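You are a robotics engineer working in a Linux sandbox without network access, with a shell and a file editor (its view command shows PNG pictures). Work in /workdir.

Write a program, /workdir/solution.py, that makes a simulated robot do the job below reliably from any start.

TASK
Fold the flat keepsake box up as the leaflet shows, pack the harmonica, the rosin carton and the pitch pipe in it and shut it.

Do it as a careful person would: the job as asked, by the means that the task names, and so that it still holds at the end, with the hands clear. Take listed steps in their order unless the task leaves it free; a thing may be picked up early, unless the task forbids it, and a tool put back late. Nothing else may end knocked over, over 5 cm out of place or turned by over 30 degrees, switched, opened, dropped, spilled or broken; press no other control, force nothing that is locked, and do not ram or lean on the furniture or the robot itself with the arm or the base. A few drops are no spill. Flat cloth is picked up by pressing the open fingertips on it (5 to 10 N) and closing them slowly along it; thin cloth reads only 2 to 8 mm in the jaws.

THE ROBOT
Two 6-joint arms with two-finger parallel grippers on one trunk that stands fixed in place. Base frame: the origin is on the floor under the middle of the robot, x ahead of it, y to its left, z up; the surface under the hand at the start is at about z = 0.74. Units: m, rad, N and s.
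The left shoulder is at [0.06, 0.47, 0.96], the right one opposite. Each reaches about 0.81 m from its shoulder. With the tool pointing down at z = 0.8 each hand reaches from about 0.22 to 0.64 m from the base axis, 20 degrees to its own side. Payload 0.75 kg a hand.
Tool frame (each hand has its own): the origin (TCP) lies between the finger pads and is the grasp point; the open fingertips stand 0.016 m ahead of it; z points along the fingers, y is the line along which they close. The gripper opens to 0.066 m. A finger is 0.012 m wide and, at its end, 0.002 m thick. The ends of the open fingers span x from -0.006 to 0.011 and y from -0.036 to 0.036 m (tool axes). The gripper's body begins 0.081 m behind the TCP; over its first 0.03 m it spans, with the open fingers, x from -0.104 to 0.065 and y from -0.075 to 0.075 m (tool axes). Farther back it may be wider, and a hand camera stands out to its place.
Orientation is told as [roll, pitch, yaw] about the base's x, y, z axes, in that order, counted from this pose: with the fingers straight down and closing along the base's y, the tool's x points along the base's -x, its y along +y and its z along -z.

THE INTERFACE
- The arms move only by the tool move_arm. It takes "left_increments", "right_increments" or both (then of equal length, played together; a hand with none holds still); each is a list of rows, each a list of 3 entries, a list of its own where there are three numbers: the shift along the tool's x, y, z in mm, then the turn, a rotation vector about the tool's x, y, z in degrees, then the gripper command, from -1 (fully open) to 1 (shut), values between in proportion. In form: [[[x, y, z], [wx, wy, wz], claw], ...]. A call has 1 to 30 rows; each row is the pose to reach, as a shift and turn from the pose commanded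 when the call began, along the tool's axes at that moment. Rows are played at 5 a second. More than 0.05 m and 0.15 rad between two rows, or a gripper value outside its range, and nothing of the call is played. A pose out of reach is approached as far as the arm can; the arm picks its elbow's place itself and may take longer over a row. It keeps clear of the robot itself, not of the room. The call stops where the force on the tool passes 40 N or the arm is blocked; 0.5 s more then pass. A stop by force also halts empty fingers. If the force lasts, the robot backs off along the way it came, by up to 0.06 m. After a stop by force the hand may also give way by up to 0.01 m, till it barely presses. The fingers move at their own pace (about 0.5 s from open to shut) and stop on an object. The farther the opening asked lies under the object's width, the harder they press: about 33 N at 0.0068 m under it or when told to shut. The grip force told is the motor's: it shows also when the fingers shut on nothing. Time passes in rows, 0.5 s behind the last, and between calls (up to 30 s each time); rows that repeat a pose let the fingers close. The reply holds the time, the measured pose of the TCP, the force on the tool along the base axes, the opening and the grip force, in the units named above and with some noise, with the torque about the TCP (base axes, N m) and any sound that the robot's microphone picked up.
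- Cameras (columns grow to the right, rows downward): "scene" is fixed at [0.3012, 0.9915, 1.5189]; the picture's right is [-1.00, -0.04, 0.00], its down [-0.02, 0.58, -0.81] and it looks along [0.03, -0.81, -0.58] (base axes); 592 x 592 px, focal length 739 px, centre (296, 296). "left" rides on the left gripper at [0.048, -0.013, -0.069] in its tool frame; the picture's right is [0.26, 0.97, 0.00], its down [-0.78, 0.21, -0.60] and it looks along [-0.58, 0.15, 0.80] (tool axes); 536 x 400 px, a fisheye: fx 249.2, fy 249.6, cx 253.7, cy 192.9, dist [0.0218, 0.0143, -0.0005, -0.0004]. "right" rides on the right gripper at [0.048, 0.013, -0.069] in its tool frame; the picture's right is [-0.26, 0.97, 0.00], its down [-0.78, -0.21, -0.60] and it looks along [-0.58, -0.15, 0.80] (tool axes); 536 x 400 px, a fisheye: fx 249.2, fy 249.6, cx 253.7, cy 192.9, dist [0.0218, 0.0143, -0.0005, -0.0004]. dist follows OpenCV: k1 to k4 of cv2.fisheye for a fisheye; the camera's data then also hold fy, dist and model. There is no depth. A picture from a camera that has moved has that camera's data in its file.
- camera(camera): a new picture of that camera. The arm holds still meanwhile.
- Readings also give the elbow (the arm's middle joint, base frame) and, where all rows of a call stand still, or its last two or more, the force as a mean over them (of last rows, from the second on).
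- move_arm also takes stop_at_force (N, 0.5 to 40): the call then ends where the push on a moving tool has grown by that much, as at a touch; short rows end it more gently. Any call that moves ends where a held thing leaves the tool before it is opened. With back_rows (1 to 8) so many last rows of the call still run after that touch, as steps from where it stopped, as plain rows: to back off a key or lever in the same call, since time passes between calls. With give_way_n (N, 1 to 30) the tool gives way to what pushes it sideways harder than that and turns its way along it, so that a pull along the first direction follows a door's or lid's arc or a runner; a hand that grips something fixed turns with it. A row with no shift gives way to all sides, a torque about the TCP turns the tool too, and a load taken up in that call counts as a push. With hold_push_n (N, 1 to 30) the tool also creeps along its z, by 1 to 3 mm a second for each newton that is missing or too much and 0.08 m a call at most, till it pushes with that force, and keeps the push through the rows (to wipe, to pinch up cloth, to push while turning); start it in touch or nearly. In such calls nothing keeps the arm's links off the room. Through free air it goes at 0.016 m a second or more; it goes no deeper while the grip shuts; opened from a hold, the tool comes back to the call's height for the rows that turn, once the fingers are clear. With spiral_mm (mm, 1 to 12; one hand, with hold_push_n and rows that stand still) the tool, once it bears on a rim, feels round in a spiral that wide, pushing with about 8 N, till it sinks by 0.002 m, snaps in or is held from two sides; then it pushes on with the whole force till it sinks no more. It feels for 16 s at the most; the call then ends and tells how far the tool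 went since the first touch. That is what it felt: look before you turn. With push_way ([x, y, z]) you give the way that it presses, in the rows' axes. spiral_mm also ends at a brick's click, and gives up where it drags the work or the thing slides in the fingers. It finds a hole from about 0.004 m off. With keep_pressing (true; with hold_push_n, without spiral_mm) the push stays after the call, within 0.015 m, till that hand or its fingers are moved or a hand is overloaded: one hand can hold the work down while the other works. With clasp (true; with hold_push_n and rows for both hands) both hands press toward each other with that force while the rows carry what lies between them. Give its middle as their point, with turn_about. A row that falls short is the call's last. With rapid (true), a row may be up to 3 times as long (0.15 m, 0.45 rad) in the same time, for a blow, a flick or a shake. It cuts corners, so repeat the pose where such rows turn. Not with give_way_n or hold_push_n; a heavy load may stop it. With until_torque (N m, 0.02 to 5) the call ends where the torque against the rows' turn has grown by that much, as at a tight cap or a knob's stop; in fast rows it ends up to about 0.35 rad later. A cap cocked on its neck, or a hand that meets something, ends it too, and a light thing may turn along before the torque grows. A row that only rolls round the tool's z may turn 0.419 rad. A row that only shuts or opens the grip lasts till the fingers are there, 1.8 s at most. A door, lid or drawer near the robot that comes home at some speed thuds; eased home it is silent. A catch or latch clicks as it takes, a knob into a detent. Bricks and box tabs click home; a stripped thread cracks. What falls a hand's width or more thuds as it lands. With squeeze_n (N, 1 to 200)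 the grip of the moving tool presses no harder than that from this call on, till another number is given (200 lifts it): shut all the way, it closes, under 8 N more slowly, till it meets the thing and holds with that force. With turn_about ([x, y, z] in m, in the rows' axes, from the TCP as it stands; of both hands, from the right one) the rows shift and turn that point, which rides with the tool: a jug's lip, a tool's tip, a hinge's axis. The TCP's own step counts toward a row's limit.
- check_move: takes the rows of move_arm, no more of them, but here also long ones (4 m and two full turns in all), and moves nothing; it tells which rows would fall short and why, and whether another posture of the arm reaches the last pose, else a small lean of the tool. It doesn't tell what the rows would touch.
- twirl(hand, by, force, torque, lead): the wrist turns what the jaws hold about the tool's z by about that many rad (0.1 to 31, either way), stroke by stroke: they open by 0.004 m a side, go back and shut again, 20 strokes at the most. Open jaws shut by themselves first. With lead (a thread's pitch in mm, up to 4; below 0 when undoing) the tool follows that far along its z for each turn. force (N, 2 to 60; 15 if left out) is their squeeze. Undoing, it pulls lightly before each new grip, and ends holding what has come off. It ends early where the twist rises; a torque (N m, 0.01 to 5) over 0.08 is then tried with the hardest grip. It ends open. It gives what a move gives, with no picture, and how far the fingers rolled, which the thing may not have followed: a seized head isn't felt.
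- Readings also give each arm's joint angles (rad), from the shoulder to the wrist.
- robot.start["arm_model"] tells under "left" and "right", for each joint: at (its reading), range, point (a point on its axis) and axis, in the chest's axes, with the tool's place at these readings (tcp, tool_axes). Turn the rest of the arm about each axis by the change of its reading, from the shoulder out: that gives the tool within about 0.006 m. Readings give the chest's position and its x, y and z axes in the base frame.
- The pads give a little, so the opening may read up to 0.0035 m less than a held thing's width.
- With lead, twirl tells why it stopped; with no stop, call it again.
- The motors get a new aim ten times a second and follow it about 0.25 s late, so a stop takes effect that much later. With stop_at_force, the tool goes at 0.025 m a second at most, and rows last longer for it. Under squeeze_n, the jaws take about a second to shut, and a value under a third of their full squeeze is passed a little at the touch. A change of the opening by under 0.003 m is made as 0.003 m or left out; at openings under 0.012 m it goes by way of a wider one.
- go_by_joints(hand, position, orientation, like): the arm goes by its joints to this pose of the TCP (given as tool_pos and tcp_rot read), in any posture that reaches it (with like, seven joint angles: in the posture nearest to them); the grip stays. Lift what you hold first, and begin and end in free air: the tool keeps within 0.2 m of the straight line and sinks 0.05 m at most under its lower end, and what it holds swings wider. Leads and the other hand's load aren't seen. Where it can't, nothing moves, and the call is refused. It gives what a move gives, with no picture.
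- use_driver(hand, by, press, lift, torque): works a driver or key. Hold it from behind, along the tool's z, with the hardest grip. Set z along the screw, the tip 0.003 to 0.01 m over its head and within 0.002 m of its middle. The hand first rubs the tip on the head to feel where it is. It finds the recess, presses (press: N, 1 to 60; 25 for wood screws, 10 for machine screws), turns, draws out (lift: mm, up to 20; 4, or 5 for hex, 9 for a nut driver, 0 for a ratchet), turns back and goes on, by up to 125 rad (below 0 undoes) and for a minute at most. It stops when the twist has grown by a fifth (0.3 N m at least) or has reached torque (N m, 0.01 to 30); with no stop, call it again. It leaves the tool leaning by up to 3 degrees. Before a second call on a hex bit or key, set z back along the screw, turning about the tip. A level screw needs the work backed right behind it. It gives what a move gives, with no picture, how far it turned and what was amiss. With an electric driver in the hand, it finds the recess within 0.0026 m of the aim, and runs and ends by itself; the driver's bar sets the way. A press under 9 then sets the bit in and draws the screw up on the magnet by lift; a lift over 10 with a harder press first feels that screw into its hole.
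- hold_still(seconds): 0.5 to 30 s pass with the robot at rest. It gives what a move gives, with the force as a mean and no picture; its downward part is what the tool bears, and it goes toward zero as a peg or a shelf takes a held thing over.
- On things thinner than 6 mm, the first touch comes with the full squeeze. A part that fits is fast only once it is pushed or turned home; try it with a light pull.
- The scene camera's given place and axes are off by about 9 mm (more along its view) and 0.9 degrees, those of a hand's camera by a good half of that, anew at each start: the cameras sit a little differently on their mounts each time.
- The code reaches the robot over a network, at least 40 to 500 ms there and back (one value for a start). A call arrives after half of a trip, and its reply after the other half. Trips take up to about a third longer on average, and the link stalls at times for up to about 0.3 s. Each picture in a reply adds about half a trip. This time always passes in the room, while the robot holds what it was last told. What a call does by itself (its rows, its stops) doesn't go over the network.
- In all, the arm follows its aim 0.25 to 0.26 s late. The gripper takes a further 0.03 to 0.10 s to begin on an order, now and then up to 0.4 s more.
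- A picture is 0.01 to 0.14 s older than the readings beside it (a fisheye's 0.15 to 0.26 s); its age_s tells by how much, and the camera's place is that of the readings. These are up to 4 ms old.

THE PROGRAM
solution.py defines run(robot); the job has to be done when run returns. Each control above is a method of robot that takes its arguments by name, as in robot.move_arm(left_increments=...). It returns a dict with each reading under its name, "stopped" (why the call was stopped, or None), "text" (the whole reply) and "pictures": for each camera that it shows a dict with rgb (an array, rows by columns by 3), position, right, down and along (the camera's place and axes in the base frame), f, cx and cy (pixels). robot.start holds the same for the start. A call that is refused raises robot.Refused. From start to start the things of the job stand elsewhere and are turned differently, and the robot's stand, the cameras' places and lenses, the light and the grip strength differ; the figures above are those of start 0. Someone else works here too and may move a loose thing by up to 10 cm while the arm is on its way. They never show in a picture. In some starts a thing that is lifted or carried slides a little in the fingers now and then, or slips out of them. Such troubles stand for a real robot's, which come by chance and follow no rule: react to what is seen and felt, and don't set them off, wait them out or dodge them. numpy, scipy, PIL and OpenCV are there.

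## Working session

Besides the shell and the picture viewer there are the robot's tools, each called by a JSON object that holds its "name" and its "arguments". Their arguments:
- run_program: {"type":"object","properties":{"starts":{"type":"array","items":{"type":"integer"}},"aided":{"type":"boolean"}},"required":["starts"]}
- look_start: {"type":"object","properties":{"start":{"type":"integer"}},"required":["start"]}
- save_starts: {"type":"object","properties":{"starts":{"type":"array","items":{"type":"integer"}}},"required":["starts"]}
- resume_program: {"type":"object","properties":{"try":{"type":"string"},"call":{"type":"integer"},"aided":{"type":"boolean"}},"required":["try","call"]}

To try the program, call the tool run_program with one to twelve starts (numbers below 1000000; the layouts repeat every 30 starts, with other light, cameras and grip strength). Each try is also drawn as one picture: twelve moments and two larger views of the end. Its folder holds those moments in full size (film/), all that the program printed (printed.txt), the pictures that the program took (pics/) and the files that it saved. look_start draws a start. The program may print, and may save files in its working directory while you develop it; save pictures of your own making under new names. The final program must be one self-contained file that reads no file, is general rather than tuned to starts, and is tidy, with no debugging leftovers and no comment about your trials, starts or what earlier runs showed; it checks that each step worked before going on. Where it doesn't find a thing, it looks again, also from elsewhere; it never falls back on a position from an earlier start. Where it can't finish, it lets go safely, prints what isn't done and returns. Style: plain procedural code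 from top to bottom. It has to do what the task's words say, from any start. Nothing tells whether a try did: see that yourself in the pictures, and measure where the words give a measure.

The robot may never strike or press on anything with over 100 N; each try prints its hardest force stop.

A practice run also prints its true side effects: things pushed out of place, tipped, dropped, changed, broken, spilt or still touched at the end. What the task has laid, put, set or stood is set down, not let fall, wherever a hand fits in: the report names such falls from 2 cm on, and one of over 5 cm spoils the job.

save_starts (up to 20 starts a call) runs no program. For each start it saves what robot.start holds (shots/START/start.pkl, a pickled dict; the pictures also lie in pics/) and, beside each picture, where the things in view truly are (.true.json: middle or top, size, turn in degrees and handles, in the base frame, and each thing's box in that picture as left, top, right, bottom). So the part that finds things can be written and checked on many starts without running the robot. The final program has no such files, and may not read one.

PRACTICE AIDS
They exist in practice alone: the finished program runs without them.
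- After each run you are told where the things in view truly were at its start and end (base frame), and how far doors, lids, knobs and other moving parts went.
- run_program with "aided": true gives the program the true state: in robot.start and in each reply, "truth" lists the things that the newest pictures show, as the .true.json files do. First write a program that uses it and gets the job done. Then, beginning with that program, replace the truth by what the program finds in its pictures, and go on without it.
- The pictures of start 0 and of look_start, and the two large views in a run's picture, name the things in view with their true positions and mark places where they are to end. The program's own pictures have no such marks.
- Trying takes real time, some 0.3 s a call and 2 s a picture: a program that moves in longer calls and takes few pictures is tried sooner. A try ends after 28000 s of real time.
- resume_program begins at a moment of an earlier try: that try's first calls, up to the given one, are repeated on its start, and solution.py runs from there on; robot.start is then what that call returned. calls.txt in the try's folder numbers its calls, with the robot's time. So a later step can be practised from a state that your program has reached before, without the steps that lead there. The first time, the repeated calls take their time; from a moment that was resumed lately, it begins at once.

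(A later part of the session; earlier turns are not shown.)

```bash
cd /workdir; cat src/1core.py
```

```text
"""Fold the keepsake box, pack the harmonica, the rosin carton and the pitch pipe, and shut it.

Box frame: u runs across the box away from the robot, v toward its front wall, z up from the table.
Lengths are in m, forces in N, joint angles in rad and all other angles in degrees.
"""
import re

import cv2
import numpy as np
from scipy.ndimage import map_coordinates
from scipy.spatial.transform import Rotation

TABLE = 0.74
CARD = 0.003
EX, EY, UP = np.eye(3)
ZERO = np.zeros(3)
HANDS = ('left', 'right')
FINGERS_DOWN = np.diag([-1.0, 1.0, -1.0])
OPEN = 0.066
TIP = np.array([0.0037, 0, 0.016])      # between the fingertips, in tool axes
WRIST = 0.2                             # from the wrist to the TCP
REACH = 0.588                           # from the shoulder to the wrist
JOINTS = [0, 1, 3, 4, 5, 6]
FRICTION = np.array([2.0, 12.6, 7.0, 3.0, 3.5, 3.5]) / 1000     # how far a joint trails its aim
SAG = np.array([0, 35, 18, 40, 10, 0]) / 1000                   # per m of lever under gravity
STIFFNESS = np.array([86, 340, 290, 22, 75, 20.0])              # N m / rad

NOW = {}        # the robot and its newest reply
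ARM = {}        # per hand: kinematics, calibration and last command
BOX = {}        # 'pose' (x, y, turn) and 'folds' (angle of each panel)


# ---------------------------------------------------------------- geometry

def sin(degrees):
    return np.sin(np.radians(degrees))


def cos(degrees):
    return np.cos(np.radians(degrees))


def norm(vector):
    return np.linalg.norm(vector)


def unit(vector):
    return vector / np.linalg.norm(vector, axis=-1, keepdims=True)


def matrix(rotvec):
    return cv2.Rodrigues(np.array(rotvec, float))[0]


def rotvec(R):
    return Rotation.from_matrix(R).as_rotvec()


def rot(axis, degrees):
    return matrix(unit(axis) * np.radians(degrees))


def down(closing):
    """The tool pointing straight down, its fingers closing along a level direction."""
    return np.array([np.cross(closing, -UP), closing, -UP]).T


def between(a, b, share):
    return a[0] + (b[0] - a[0]) * share, matrix(rotvec(b[1] @ a[1].T) * share) @ a[1]


def steps(a, b, step, turn):
    """How many rows of at most that step and turn lead from one pose to another."""
    return int(max(norm(b[0] - a[0]) / step, norm(rotvec(b[1] @ a[1].T)) / turn)) + 1


def adjust(residuals, x, spread, scale, rounds=2):
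    """Robust least squares with a prior of that spread round zero; gives x and its uncertainty."""
    for _ in range(rounds):
        r = residuals(x)
        J = np.array([residuals(x + 1e-4 * step) - r for step in np.diag(spread)]).T / 1e-4
        weight = 0.25 / (scale ** 2 + r ** 2)
        covariance = np.linalg.inv(J.T @ (J * weight[:, None]) + np.eye(len(x)))
        x = x - spread * (covariance @ (J.T @ (weight * r) + x / spread))
    return x, spread * np.sqrt(np.diag(covariance))


# ---------------------------------------------------------------- the arms

def forward(hand, q):
    """TCP position, tool axes and Jacobian at these joint angles."""
    arm = ARM[hand]
    R, shift, axes, points = np.eye(3), ZERO, [], []
    for axis, point, angle in zip(arm['axes'], arm['points'], q - arm['at']):
        axes.append(R @ axis)
        points.append(R @ point + shift)
        turn = matrix(axis * angle)
        shift, R = shift + R @ (point - turn @ point), R @ turn
    p = R @ arm['tcp'] + shift
    return p, R @ arm['tool'], np.vstack([np.cross(axes, p - points).T, np.transpose(axes)])


def inverse(hand, p, R, q):
    """Joint angles near q for a pose, and whether the arm can take them."""
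    for _ in range(40):
        here, axes, J = forward(hand, q)
        error = np.r_[p - here, rotvec(R @ axes.T)]
        if abs(error).max() < 1e-5:
            break
        step = np.linalg.solve(J.T @ J + 1e-6 * np.eye(6), J.T @ error)
        q = q + step * min(1, 0.3 / abs(step).max())
    low, high = ARM[hand]['range'].T
    return q, abs(error).max() < 1e-4 and (q > low + 0.03).all() and (q < high - 0.03).all() and q[2] > 0.4


def posture(hand, p, R):
    """Joint angles with the wrist unflipped for a true TCP pose, or None."""
    arm = ARM[hand]
    to_wrist, at_rest = p - WRIST * R[:, 2] - arm['shoulder'], arm['tcp'] - arm['shoulder']
    if norm(to_wrist) > REACH + 0.008:
        return None
    swing = arm['at'][0] + np.arctan2(at_rest[1], at_rest[0]) - np.arctan2(to_wrist[1], to_wrist[0])
    for roll in (0, 2, -2):
        q = inverse(hand, p - arm['base'], R, np.array([swing, 0.5, 1.3, 0, 1.3, roll]))[0]
        q[5] = (q[5] + np.pi) % (2 * np.pi) - np.pi
        q, good = inverse(hand, p - arm['base'], R, q)
        if good and q[4] > 0.1 and abs(q[3]) < 2:
            return q
    return None


def clear_of_trunk(p, R):
    corners = [(x, y, z) for x, side, z in ((0.028, 0.075, -0.1), (-0.028, 0.075, -0.1), (-0.104, 0.024, -0.12),
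                                            (0.065, 0.03, -0.08), (0, 0.03, -0.25)) for y in (side, -side)]
    return (p[0] + corners @ R[0]).min() > 0.18


def reachable(hand, poses):
    """Whether the fingertips can go through these poses one after the other."""
    arm = ARM[hand]
    poses = [(pose[0] - pose[1] @ TIP, pose[1]) for pose in poses]
    q = posture(hand, *poses[0])
    for p, R in poses:
        if q is None or not clear_of_trunk(p, R) or norm(p - WRIST * R[:, 2] - arm['shoulder']) > REACH + 0.008:
            return False
        q, good = inverse(hand, p - arm['base'], R, q)
        if not good or abs(q[5] - arm['offsets'][5]) > 2.95:
            return False
    return True


def read_pose(hand):
    reply = NOW['reply']
    turn = Rotation.from_euler('xyz', reply[hand + '_tcp_rot']).as_matrix()
    return np.array(reply[hand + '_tool_pos'], float), turn @ FINGERS_DOWN


def true_pose(hand):
    arm = ARM[hand]
    p, R, _ = forward(hand, arm['q'] + arm['offsets'])
    return p + arm['base'], R


def finger(side, opening):
    """The tip of one finger, in tool axes."""
    return TIP + EY * side * opening / 2


def where(hand, tip=TIP):
    p, R = true_pose(hand)
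    return p + R @ tip


def width(hand):
    return NOW['reply'][hand + '_grip_width']


def force(hand):
    return np.array(NOW['reply'][hand + '_ft_force'])


def set_up(robot):
    NOW.update(robot=robot, reply=robot.start, clicked=False)
    chest = np.array(robot.start['chest position'])
    for hand in HANDS:
        model = robot.start['arm_model'][hand]
        picture = robot.start['pictures'][hand]
        p, R = read_pose(hand)
        points = np.array(model['point'])[JOINTS] + chest
        arm = ARM[hand] = dict(
            at=np.array(model['at'])[JOINTS], range=np.array(model['range'])[JOINTS], points=points,
            axes=unit(np.array(model['axis'])[JOINTS]), shoulder=points[1], tcp=model['tcp'] + chest,
            tool=Rotation.from_matrix(np.transpose(model['tool_axes'])).as_matrix(),
            offsets=np.zeros(6), base=ZERO, bias=np.zeros(6), lag=np.zeros(6), strain=np.zeros(6),
            command=(p + 0.007 * UP, FINGERS_DOWN), opening=OPEN, carrying=False,
            mount=(R.T @ (picture['position'] - p),
                   R.T @ np.c_[picture['right'], picture['down'], picture['along']]))
        arm['q'] = arm['wanted'] = inverse(hand, p, R, arm['at'])[0]
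        arm['aim'] = true_pose(hand)


# ---------------------------------------------------------------- moving

def row(point, R, opening, push=ZERO, tip=TIP):
    """One step of a move: that tip at that point, pushing with that force."""
    return point - R @ tip, R, opening, push, tip


def commands(hand, rows):
    """The poses to command so that the soft joints bring the tool where the rows want it."""
    arm = ARM[hand]
    q, lag, result = arm['wanted'], arm['lag'], []
    for p, R, opening, push, tip in rows:
        goal, good = inverse(hand, p - arm['base'], R, q + arm['offsets'])
        if not good:
            raise RuntimeError(f'the {hand} hand cannot reach {np.round(p, 3)}')
        goal = goal - arm['offsets']
        lag, q = np.clip(lag + (goal - q) / 0.0007, -1, 1), goal
        J = forward(hand, q)[2]
        strain = (J[:3].T @ push + J[3:].T @ np.cross(R @ tip, push)) / STIFFNESS
        lag, arm['strain'] = np.clip(lag + (strain - arm['strain']) / 0.002, -1, 1), strain
        if push[2] < 0:     # in touch, the lead given against friction would add to the push
            extra = np.linalg.solve(J.T, STIFFNESS * lag * FRICTION)[2] * min(1, -push[2] / 10)
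            strain = strain - (J[2] + np.cross(R @ tip, UP) @ J[3:]) * extra / STIFFNESS
        pose = forward(hand, q + strain + lag * FRICTION + SAG * J[2] + arm['bias'])[:2]
        result.append(pose + (dict(opening=opening, wanted=q, lag=lag, aim=(p, R)),))
    return result


def subdivide(plans):
    """Split the commands of both hands alike where a step is too long for one row."""
    last = {hand: ARM[hand]['command'] for hand in plans}
    result = {hand: [] for hand in plans}
    for i in range(max(map(len, plans.values()))):
        goal = {hand: plan[min(i, len(plan) - 1)] for hand, plan in plans.items()}
        count = max(steps(last[hand], goal[hand], 0.045, 0.14) for hand in plans)
        for hand in plans:
            result[hand] += [between(last[hand], goal[hand], (k + 1) / count) + goal[hand][2:] for k in range(count)]
        last = goal
    return result


def play(moves, free=False, **options):
    """Play the rows of one or both hands; False if a force stopped them.

    After a move through free air, what is left of the error corrects later commands.
    """
    plans = {hand: commands(hand, rows) for hand, rows in moves.items()}
    while all(plans.values()):
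        plans = subdivide(plans)
        increments = {}
        for hand, plan in plans.items():
            p0, R0 = ARM[hand]['command']
            increments[hand + '_increments'] = [
                [(R0.T @ (p - p0) * 1000).tolist(), np.degrees(rotvec(R0.T @ R)).tolist(),
                 float(np.clip(1 - 2 * state['opening'] / OPEN, -1, 1))] for p, R, state in plan[:30]]
        reply = NOW['reply'] = NOW['robot'].move_arm(**increments, **options)
        for hand in HANDS:
            ARM[hand]['q'] = inverse(hand, *read_pose(hand), np.array(reply[hand + '_joint angles'])[JOINTS])[0]
        NOW['clicked'] |= 'click' in reply['text']
        short = re.search(r'out of reach.*?row (\d+)', reply['text'])
        done = int(short.group(1)) if short else 30
        for hand, plan in plans.items():
            arm = ARM[hand]
            p, R, state = plan[:done][-1]
            arm.update(state, command=(p, R))
            if reply['stopped']:
                arm.update(command=read_pose(hand), wanted=arm['q'], aim=true_pose(hand))
            elif f'{hand} hand out of reach' in reply['text']:
                arm.update(wanted=arm['q'], aim=true_pose(hand))
                arm['command'] = commands(hand, [arm['aim'] + (0, ZERO, TIP)])[0][:2]
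        if reply['stopped']:
            if 'held thing' not in reply['stopped'] or any(ARM[hand]['carrying'] for hand in plans):
                return False
            done = max(1, int(re.search(r'row (\d+)', reply['stopped']).group(1)) - 1)
        plans = {hand: plan[done:] for hand, plan in plans.items()}
    if free:
        for hand in moves:
            arm = ARM[hand]
            arm['bias'] = arm['bias'] + 0.8 * np.where(abs(arm['lag']) > 0.99, arm['wanted'] - arm['q'], 0)
            arm['wanted'] = arm['q']
    return True


def path(hand, poses, step=0.025, tip=TIP, push=ZERO):
    """Rows along straight lines through poses (point, axes, opening); None keeps what was."""
    arm = ARM[hand]
    here, opening, rows = (arm['aim'][0] + arm['aim'][1] @ tip, arm['aim'][1]), arm['opening'], []
    for point, R, asked in poses:
        goal = np.array(point, float), here[1] if R is None else R
        opening = opening if asked is None else asked
        count = steps(here, goal, step, 0.1)
        rows += [row(*between(here, goal, (k + 1) / count), opening, push, tip) for k in range(count)]
        here = goal
    return rows


def go(hand, point, R=None, opening=None, step=0.025, tip=TIP, free=False):
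    return play({hand: path(hand, [(point, R, opening)], step, tip)}, free)


def stay(hand, opening=None, count=2, push=ZERO, free=False, **options):
    arm = ARM[hand]
    opening = arm['opening'] if opening is None else opening
    return play({hand: [arm['aim'] + (opening, push, TIP)] * count}, free, **options)


def arrive(hand, point, R=None, opening=None, step=0.025, tip=TIP):
    """Go to a pose in free air and take out what is left of the error."""
    return go(hand, point, R, opening, step, tip, True) and stay(hand, free=True)


def relax(hand):
    """Stop pushing: aim where the hand is."""
    ARM[hand].update(aim=true_pose(hand), wanted=ARM[hand]['q'], lag=np.zeros(6), strain=np.zeros(6))
    return stay(hand, count=3)


def press(hand, newtons):
    arm = ARM[hand]
    return play({hand: [arm['aim'] + (arm['opening'], -UP * newtons * k / 4, TIP) for k in (1, 2, 3, 4)]})


def bear(hand, rows, target=27, **options):
    """Play rows while pressing down, and steer that press toward the target; True once it is near."""
    arm = ARM[hand]
    rows = [(p, R, opening, push - UP * arm['press'], tip) for p, R, opening, push, tip in rows]
    if play({hand: rows}, **options):
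        change = np.clip(0.7 * min(target - force(hand)[2], 34 - norm(force(hand))), -7, 7)
    else:
        change, arm['overloaded'] = -5, True
    arm['press'] = np.clip(arm['press'] + change, 5, 50)
    return abs(target - force(hand)[2]) < 4


def within_reach(hand, step):
    """The same row, drawn level toward the shoulder as far as the arm's length asks."""
    p, R = step[:2]
    to_wrist = p - WRIST * R[:, 2] - ARM[hand]['shoulder']
    level = to_wrist * [1, 1, 0]
    excess = norm(level) - np.sqrt(max(REACH ** 2 - to_wrist[2] ** 2, 0.01))
    return (p - unit(level) * max(excess, 0),) + step[1:]


def lift(hand, height, opening=None):
    """Leave a touch gently and rise by that much."""
    start = where(hand)
    rows = path(hand, [(start + 0.008 * UP, None, opening)], 0.003)
    rows += [within_reach(hand, row(start + z * UP, *rows[-1][1:3]))
             for z in np.linspace(0.008, height, int(height / 0.025) + 2)[1:]]
    return play({hand: rows})


def travel(hand, point, R, opening=None, tip=TIP, clear=0.09):
    """Rise to a clear height over the table, swing over by the joints and come down to a pose."""
    arm = ARM[hand]
    opening = arm['opening'] if opening is None else opening
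    here, point = where(hand, tip), np.array(point, float)
    floor = TABLE + clear
    rows = path(hand, [(np.r_[here[:2], max(here[2], floor)], None, None)], tip=tip)
    rows = [within_reach(hand, step) for step in rows]
    top = np.r_[point[:2], max(point[2], floor)]
    first = inverse(hand, rows[-1][0] - arm['base'], rows[-1][1], arm['wanted'] + arm['offsets'])[0]
    last = posture(hand, *within_reach(hand, row(top, R, opening, tip=tip))[:2])
    if last is None:
        raise RuntimeError(f'the {hand} hand cannot get over {np.round(point, 3)}')
    count = int(abs((last - first) * [1.5, 1.5, 1.5, 1, 1, 1]).max() / 0.12) + 1
    for k in range(count):
        p, axes, _ = forward(hand, first + (last - first) * (k + 1) / count)
        p = p + arm['base']
        p[2] = max(p[2], floor - (axes @ tip)[2])
        while k < count - 1 and not clear_of_trunk(p, axes):
            p[0] += 0.004
        rows.append(within_reach(hand, (p, axes, opening, ZERO, tip)))
    count = int((top[2] - point[2]) / 0.025) + 1
    rows += [within_reach(hand, row(top + (point - top) * (k + 1) / count, R, opening, tip=tip)) for k in range(count)]
    if not play({hand: rows}, True) and not arm['carrying']:
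        raise RuntimeError(f'the {hand} hand met something on its way')


def park(hand, clear=0.2):
    side = 1 if hand == 'left' else -1
    travel(hand, [0.3, 0.3 * side if side > 0 else -0.42, TABLE + max(clear, 0.24)], FINGERS_DOWN, OPEN, clear=clear)
```

```bash
cd /workdir; cat src/6fold.py
```

```text
# ---------------------------------------------------------------- raising a panel that lies on the table

CREASES = {     # point on the hinge, outer finger, length, steepest lean, resting angle wanted, first bend
    'far side': ((0.0915, -0.02), -1, 0.0515, 50, 84, 160),
    'near side': ((-0.0915, -0.02), 1, 0.0515, 50, 84, 160),
    'inner wall': ((0, 0.1544), 1, 0.0492, 47, 14, 150),
    'flap': ((0, -0.33), -1, 0.042, 50, 80, 160),
    'near wing': ((-0.087, -0.235), 1, 0.0425, 50, 54, 110),
    'far wing': ((0.087, -0.235), -1, 0.0425, 44, 54, 110)}


def stroke(name, bend):
    """Press one fingertip down behind a hinge and fold the panel up to that angle with the other."""
    hand, arm, rest = 'right', ARM['right'], max(BOX['folds'][name], 0)
    place, side, length, steepest = CREASES[name][:4]
    hinge, out = at(*place, CARD), np.array(PANELS[name][2]) @ box_axes()
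    spare = OPEN - length * cos(rest) - CARD * sin(rest)
    behind = min(0.046, length - 0.003, max(spare - 0.006, 0.63 * spare))
    inner, outer, foot = finger(-side, OPEN), finger(side, OPEN), hinge - out * behind

    def leaning(lean):
        return rot(np.cross(out, UP), lean) @ down(side * out)

    def pivot(lean, opening, asked=None, push=ZERO, back=0):
        point = foot - out * back + UP * 0.002 * sin(max(lean, 0))
        return row(point, leaning(lean), opening if asked is None else asked, push, finger(-side, opening))

    def narrowest(lean):
        return behind * cos(lean) + CARD + length * cos(min(92 if lean >= steepest else 86, bend - lean))

    arm.update(press=22, overloaded=False)
    over(hand, foot + 0.06 * UP, leaning(0), OPEN, inner)
    if rest < 14:       # feel for the table, then keep the outer fingertip just over it
        beside = foot + out * OPEN - CARD * UP
        arrive(hand, beside + 0.012 * UP, leaning(-6), tip=outer)
        go(hand, beside, step=0.004, tip=outer)
        play({hand: [row(beside, leaning(-6), OPEN, -UP * newtons, outer) for newtons in (6, 12, 18, 24)]})
        table, lean = where(hand, outer)[2], -2.8
        foot[2] = table + CARD
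        for _ in range(12):
            firm = bear(hand, [pivot(lean, OPEN)] * 2)
            gap = (where(hand, outer)[2] - table) * 1000
            if firm and abs(gap - 0.05) < 0.25:
                break
            lean += np.clip((0.05 - gap) / 1.15, -1, 1)
    else:
        lean = 0
        go(hand, foot + 0.008 * UP, step=0.008, tip=inner, free=True)
        go(hand, foot, step=0.004, tip=inner)
        press(hand, 16)
        for _ in range(5):
            if bear(hand, [pivot(lean, OPEN)] * 2):
                break
    foot[2] = where(hand, inner)[2]
    upright, closed, slipped = lean, 0.006, False
    for _ in range(40):     # close on the panel's edge, then lean over with it
        opening = width(hand)
        tight = opening < narrowest(lean) + 0.002 or (closed < 0.0007 and opening < 0.0655)
        slipped = rest < 20 and lean > upright and closed > 0.005
        if slipped or arm['overloaded'] or (tight and lean >= steepest):
            break
        leans = np.linspace(lean, min(steepest, lean + 6), 4)[1:] if tight or lean > upright else [lean] * 2
        lean = leans[-1]
        asked = max(opening - 0.008, narrowest(lean))
        bear(hand, [pivot(each, max(asked, opening - closed), asked) for each in leans], squeeze_n=15)
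        closed = max(opening - width(hand), 0)
    opening, back, reached = width(hand), 0, 0
    last = (behind * sin(180 - bend) + CARD) / sin(180 - bend + lean)
    for _ in range(8 if behind > 0.03 else 0):      # draw the panel over, since it springs back
        if arm['overloaded'] or reached > bend - 1:
            break
        openings = np.linspace(opening, max(last, opening - 0.005), 3)
        bear(hand, [pivot(lean, each, push=-5 * out, back=back) for each in openings], squeeze_n=30)
        opening, tip = openings[-1], where(hand, finger(side, width(hand)))
        across, up = (tip - hinge) @ out, tip[2] - foot[2]
        reached = np.degrees(np.arctan2(up, across) + np.arcsin(min(CARD / np.hypot(across, up), 1)))
        if opening <= last:
            back, last = back + 0.001, last - 0.003
    opening = width(hand)
    note('stroke', name, 'rest %.0f behind %.0f lean %.0f w %.0f reached %.0f/%.0f' % (rest, behind * 1000, lean, opening * 1000, reached, bend), 'SLIP' * bool(slipped), 'OVER' * arm['overloaded'], 'true', TR.get(name, {}).get('now'), 'foot %.1f' % ((where(hand, finger(-side, opening)) - hinge) @ out * 1000), frontst() if name == 'inner wall' else '')
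    foot, arm['press'] = where(hand, finger(-side, opening)) - UP * 0.002 * sin(lean), 20
    bear(hand, [pivot(lean + (min(lean, 12) - lean) * share, min(OPEN, opening + 0.004 + (OPEN - opening) * share))
                for share in np.linspace(0, 1, 12)[1:]])
    lift(hand, 0.06)
    return reached


def crease(name):
    """Stroke a panel until it rests at the angle wanted."""
    wanted, bend = CREASES[name][4:]
    ears = {ear: 6 for ear in PANELS if PANELS[ear][0] == name and ear.endswith('ear')}
    slack = 0.012
    for _ in range(16):
        if BOX['folds'][name] >= wanted:
            return
        bring_box(name, slack)
        reached = stroke(name, bend)
        BOX['folds'][name] = max(min(BOX['folds'][name] + 15, wanted), 0.54 * reached)
        for ear in ears:        # bent this far, a side presses its ears outward on the floor
            BOX['folds'][ear] = min(BOX['folds'][ear], 2 * (146 - reached))
        rest = look_at_fold('right', name, 25, ears)
        if reached > bend - 8:
            bend = min(bend + max(wanted + 3 - rest, 0) / 0.7, 172)
        slack = 0.02
    raise RuntimeError(f'the {name} does not stay folded')


# ---------------------------------------------------------------- the ears

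EARS = {f'{SIDES[su]} {ENDS[sv]} ear': (su, sv) for su, sv in ((1, -1), (-1, -1), (-1, 1), (1, 1))}


def ear_frame(su, sv, height):
    """An ear's hinge at that height, the way out of the box across it and the way out along it."""
    U, V = box_axes()
    tilt = 0.04 * cos(BOX['folds'][SIDES[su] + ' side'])
    return at(su * (0.0915 + tilt), sv * 0.0932, height), su * U, sv * V, tilt


def dip(hand, point, R, opening, height):
    """Come down from that height over a point, the fingers round a panel; False if they landed on it."""
    over(hand, point + (height + 0.012) * UP, R, opening)
    arrive(hand, point + height * UP)
    return go(hand, point, step=0.008) and where(hand)[2] < point[2] + 0.006


def holds_card(hand, layers=1):
    """Whether the fingers are where they should be, with that much card between them."""
    return abs(width(hand) - 0.0052 * layers + 0.0028) < 0.0013 * layers and norm(true_pose(hand)[0] - ARM[hand]['aim'][0]) < 0.014


def fold_ear(su, sv, bend):
    """Take an ear from above and turn it in about its upright hinge, farther than it has to stay."""
    hand, name = 'right', f'{SIDES[su]} {ENDS[sv]} ear'
    hinge, U, V, tilt = ear_frame(su, sv, 0.031)

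    def pose(angle, sign):
        along = V * cos(angle) - U * sin(angle)
        return hinge + 0.038 * along - U * tilt * min(1, angle / 60), down(sign * np.cross(UP, along)), None

    sweeps = [np.r_[np.linspace(max(BOX['folds'][name], first), bend, 24), np.linspace(bend, 88, 9)] for first in (-12, -5, 3)]
    way = first_reachable(hand, [[pose(angle, sign) for angle in sweep] for sweep in sweeps for sign in (1, -1)], f'the {name}')
    if dip(hand, *way[0][:2], 0.06, 0.028) and stay(hand, 0, 5, squeeze_n=30) and holds_card(hand):
        play({hand: path(hand, way[:24])})
        note('   bent', TR.get(name, {}).get('now'), (where(hand) - way[23][0]) * 1000)
        if play({hand: path(hand, way[24:])}) and holds_card(hand):
            BOX['folds'][name] = 0.52 * bend
    note('ear', name, 'w %.1f' % (width(hand) * 1000), BOX['folds'][name], (true_pose(hand)[0] - ARM[hand]['aim'][0]) * 1000)
    lift(hand, 0.045, 0.02)


def crimp_ear(su):
    """Pinch a back ear flat against its side, so that it rests square."""
    hand, name = 'right', f'{SIDES[su]} back ear'
    hinge, U, V, _ = ear_frame(su, -1, 0.028)

    def pose(angle, sign):
        slant = min(42, (180 - angle) / 2)
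        closing = U * cos(slant) - V * sin(slant)
        tip = hinge + 0.036 * (V * cos(angle) - U * sin(angle)) + 0.002 * (V * sin(angle) + U * cos(angle))
        opening = np.clip(((hinge - tip) @ U + 0.002 + 0.016 * sin(slant)) / cos(slant), 0.003, OPEN)
        return tip + closing * opening / 2, down(sign * closing), opening

    angles = np.linspace(BOX['folds'][name] - 18, 180, 18)
    way = first_reachable(hand, [[pose(angle, sign) for angle in angles] for sign in (1, -1)], f'the {name}')
    if dip(hand, *way[0], 0.031):
        play({hand: path(hand, way)}, squeeze_n=30)
        if stay(hand, 0, 3) and holds_card(hand, 2):
            BOX['folds'][name] = 96
        note('crimp', name, 'w %.1f' % (width(hand) * 1000), TR.get(name, {}).get('now'), (true_pose(hand)[0] - ARM[hand]['aim'][0]) * 1000)
        play({hand: path(hand, way[::-2])})
    lift(hand, 0.045)


def look_at_ears():
    for su in SIDES:
        doubts = {name: 30 for name in EARS if EARS[name][0] == su and BOX['folds'][name] < 66}
        look('right', [(-0.08 * su, 0)], (0.11 * su, 0), doubts)


def fold_ears():
    for _ in range(5):
        loose = [name for name in EARS if BOX['folds'][name] < (66 if 'front' in name else 87)]
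        if not loose:
            return
        bring_box('ears')
        withdraw('right')
        pin('left', at(0, 0.19, CARD), rot(-EX - 0.176 * EY, 40) @ FINGERS_DOWN, 16)
        for name in loose:
            if BOX['folds'][name] < 66:
                fold_ear(*EARS[name], 152)
            if 'back' in name and BOX['folds'][name] >= 66:
                crimp_ear(EARS[name][0])
        withdraw('right', 'left')
        look_at_ears()
    raise RuntimeError('the ears do not stay folded in')


# ---------------------------------------------------------------- the double front wall

def heading(angle):
    return np.array([cos(angle), sin(angle)])


def rolled(wall, fold, aside=0):
    """The left hand's row with the front wall at one angle and the inner wall folded down by another."""
    V, slope = box_axes()[1], wall + fold
    edge = 0.051 * heading(wall) + 0.0067 * heading(wall + 0.3 * fold) + 0.0492 * heading(slope)
    short = np.interp(slope, [130, 170], [0.012, 0.016])
    v, z = edge - short * heading(max(slope, 75)) + CARD * heading(max(slope, 75) - 90)
    lean = np.clip((262 - slope) * 0.55, -2, 40)
    R = rot(np.cross(UP, V), lean) @ rot(V, -min(24, (40 - lean) * 0.7)) @ down(V)
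    to_wall = np.clip((CARD - v * sin(wall) + z * cos(wall)) / sin(wall + lean), 0.008, OPEN)
    opening = to_wall if wall >= 88 else np.clip((slope - 70) * 0.0007, 0, to_wall)
    push = 3 * (UP * cos(slope) - V * sin(slope)) - UP * np.clip((fold - 100) * 0.4, 0, 12)
    return row(at(-0.03, 0.0967 + v + aside, CARD / 2 + max(z, 0.002)), R, opening, push, finger(-1, opening))


def roll_wall():
    """Raise the front wall by its inner wall, roll that down inside, and end gripping both."""
    hand, folds = 'left', BOX['folds']
    wall, fold = max(folds['front wall'], 0), folds['wall top'] + folds['inner wall']
    p, R, opening = rolled(wall, fold, 0.015)[:3]
    over(hand, p + R @ TIP + 0.04 * UP + 0.01 * box_axes()[1], R, opening)
    arrive(hand, p + R @ TIP, step=0.01)
    bias = ARM[hand]['bias']
    way = [(wall + 14 * share, fold + 27 * share) for share in np.linspace(0, 1, 5)]
    way += [(angle, fold + 27) for angle in np.linspace(min(wall + 20, 90), 90, 14)]
    way += [(90, angle) for angle in np.arange(fold + 33, 180, 6)] + [(90, 180)]
    for first in range(0, len(way), 4):
        play({hand: [rolled(*angles) for angles in way[first:first + 4]]}, way[first][1] < 100, squeeze_n=20)
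        note('   roll', np.round(way[first:first + 4][-1]), frontst(), (true_pose(hand)[0] - ARM[hand]['aim'][0]) * 1000, 'w %.1f' % (width(hand) * 1000))
    ARM[hand]['bias'], last = bias, rolled(90, 180)
    for _ in range(4):      # the tabs stand over their slots only when the walls are pinched together
        stay(hand, 0, 4, squeeze_n=200)
        relax(hand)
        note('   pinch w %.1f' % (width(hand) * 1000), frontst(), inbox(hand), force(hand))
        if width(hand) < 0.0095:
            return width(hand) > 0.005
        opening = width(hand) + 0.006
        stay(hand, opening, 2)
        play({hand: path(hand, [(at(-0.03, 0.1 - opening / 2, 0.021), last[1], None)], 0.005, push=last[3])})
    return False


def seat_tabs():
    """Press on the top of the double wall while the left hand, which holds it shut, strokes the inner wall down."""
    U, V = box_axes()
    arm, grip = ARM['right'], where('left')
    BOX['pose'][:2] += V[:2] * ((grip - at(0, 0.0933, 0)) @ V)
    NOW['clicked'] = False
    travel('right', at(0.085, 0, 0.096), rot(U, 12) @ rot(V, 32) @ down(U), 0)
    for aside in (0, -0.004, 0.004, -0.002, 0.002, 0.008, -0.008)[:TRIES]:
        point = at(0.068, 0.0915 + aside, 0.057)
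        arrive('right', point + 0.012 * UP)
        go('right', point, step=0.003)
        press('right', 16)
        arm['press'], rows = 24, [arm['aim'] + (0, ZERO, TIP)] * 2
        for _ in range(6):
            on_top = where('right')[2] > point[2] - 0.008
            if not on_top or bear('right', rows, 33):
                break
        note('   seat', arm['press'], force('right'), inbox('right'), frontst())
        if on_top:
            play({'left': path('left', [(np.r_[grip[:2], TABLE + 0.011], None, None)], 0.002, push=-14 * UP)}, squeeze_n=14)
            note('   slid', force('right'), inbox('right'), force('left'), inbox('left'), 'w %.1f' % (width('left') * 1000), frontst())
            if NOW['clicked']:
                break
            play({'left': path('left', [(np.r_[grip[:2], TABLE + 0.022], None, None)], 0.004, push=10 * UP)})
            relax('left')
            note('   up', force('right'), inbox('right'), force('left'), inbox('left'), 'w %.1f' % (width('left') * 1000), frontst())
        lift('right', point[2] + 0.012 - where('right')[2])
    relax('left')
    stay('left', 0.05, 3)
    if NOW['clicked']:
        bear('right', rows, 33)
        bear('right', rows, 33)
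    note('   open', force('right'), inbox('right'), frontst())
    lift('right', 0.012)
    go('right', where('right') + 0.02 * U - 0.06 * V + 0.02 * UP)


def look_at_front():
    """See whether the front wall stands locked, has sprung back, or never rose."""
    names = ('front wall', 'wall top', 'inner wall', 'far front ear', 'near front ear')
    states = ((90, 90, 90, 90, 90), (52, 31, 70, 83, 83), (30, 3, 40, 80, 80), (0, 1, 22, 80, 80))
    look('right', [(0.18, 0.08), (-0.12, 0.08)], (0, 0.06), {'front wall': 8, 'inner wall': 8}, 0.24,
         [dict(zip(names, state)) for state in states])
    if BOX['folds']['front wall'] > 76:
        BOX['folds'].update(dict.fromkeys(names, 90))


def close_front():
    for _ in range(ROUNDS):
        if BOX['folds']['front wall'] > 76:
            return
        if BOX['folds']['front wall'] < 10:
            crease('inner wall')
        bring_box('front wall')
        U = box_axes()[0]
        pin('right', at(0, -0.03, CARD), rot(U, 30) @ down(-U), 20)
        held = roll_wall()
        lift('right', 0.008)
        go('right', at(0, -0.08, 0.12))
        if held and not SKIP.pop():
            seat_tabs()
        lift('left', 0.045, 0.05)
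        go('left', at(0, 0.2, 0.13))
        withdraw('left')
        look_at_front()
    if BOX['folds']['front wall'] <= 76:
        raise RuntimeError('the tabs of the inner wall do not stay in their slots')
```

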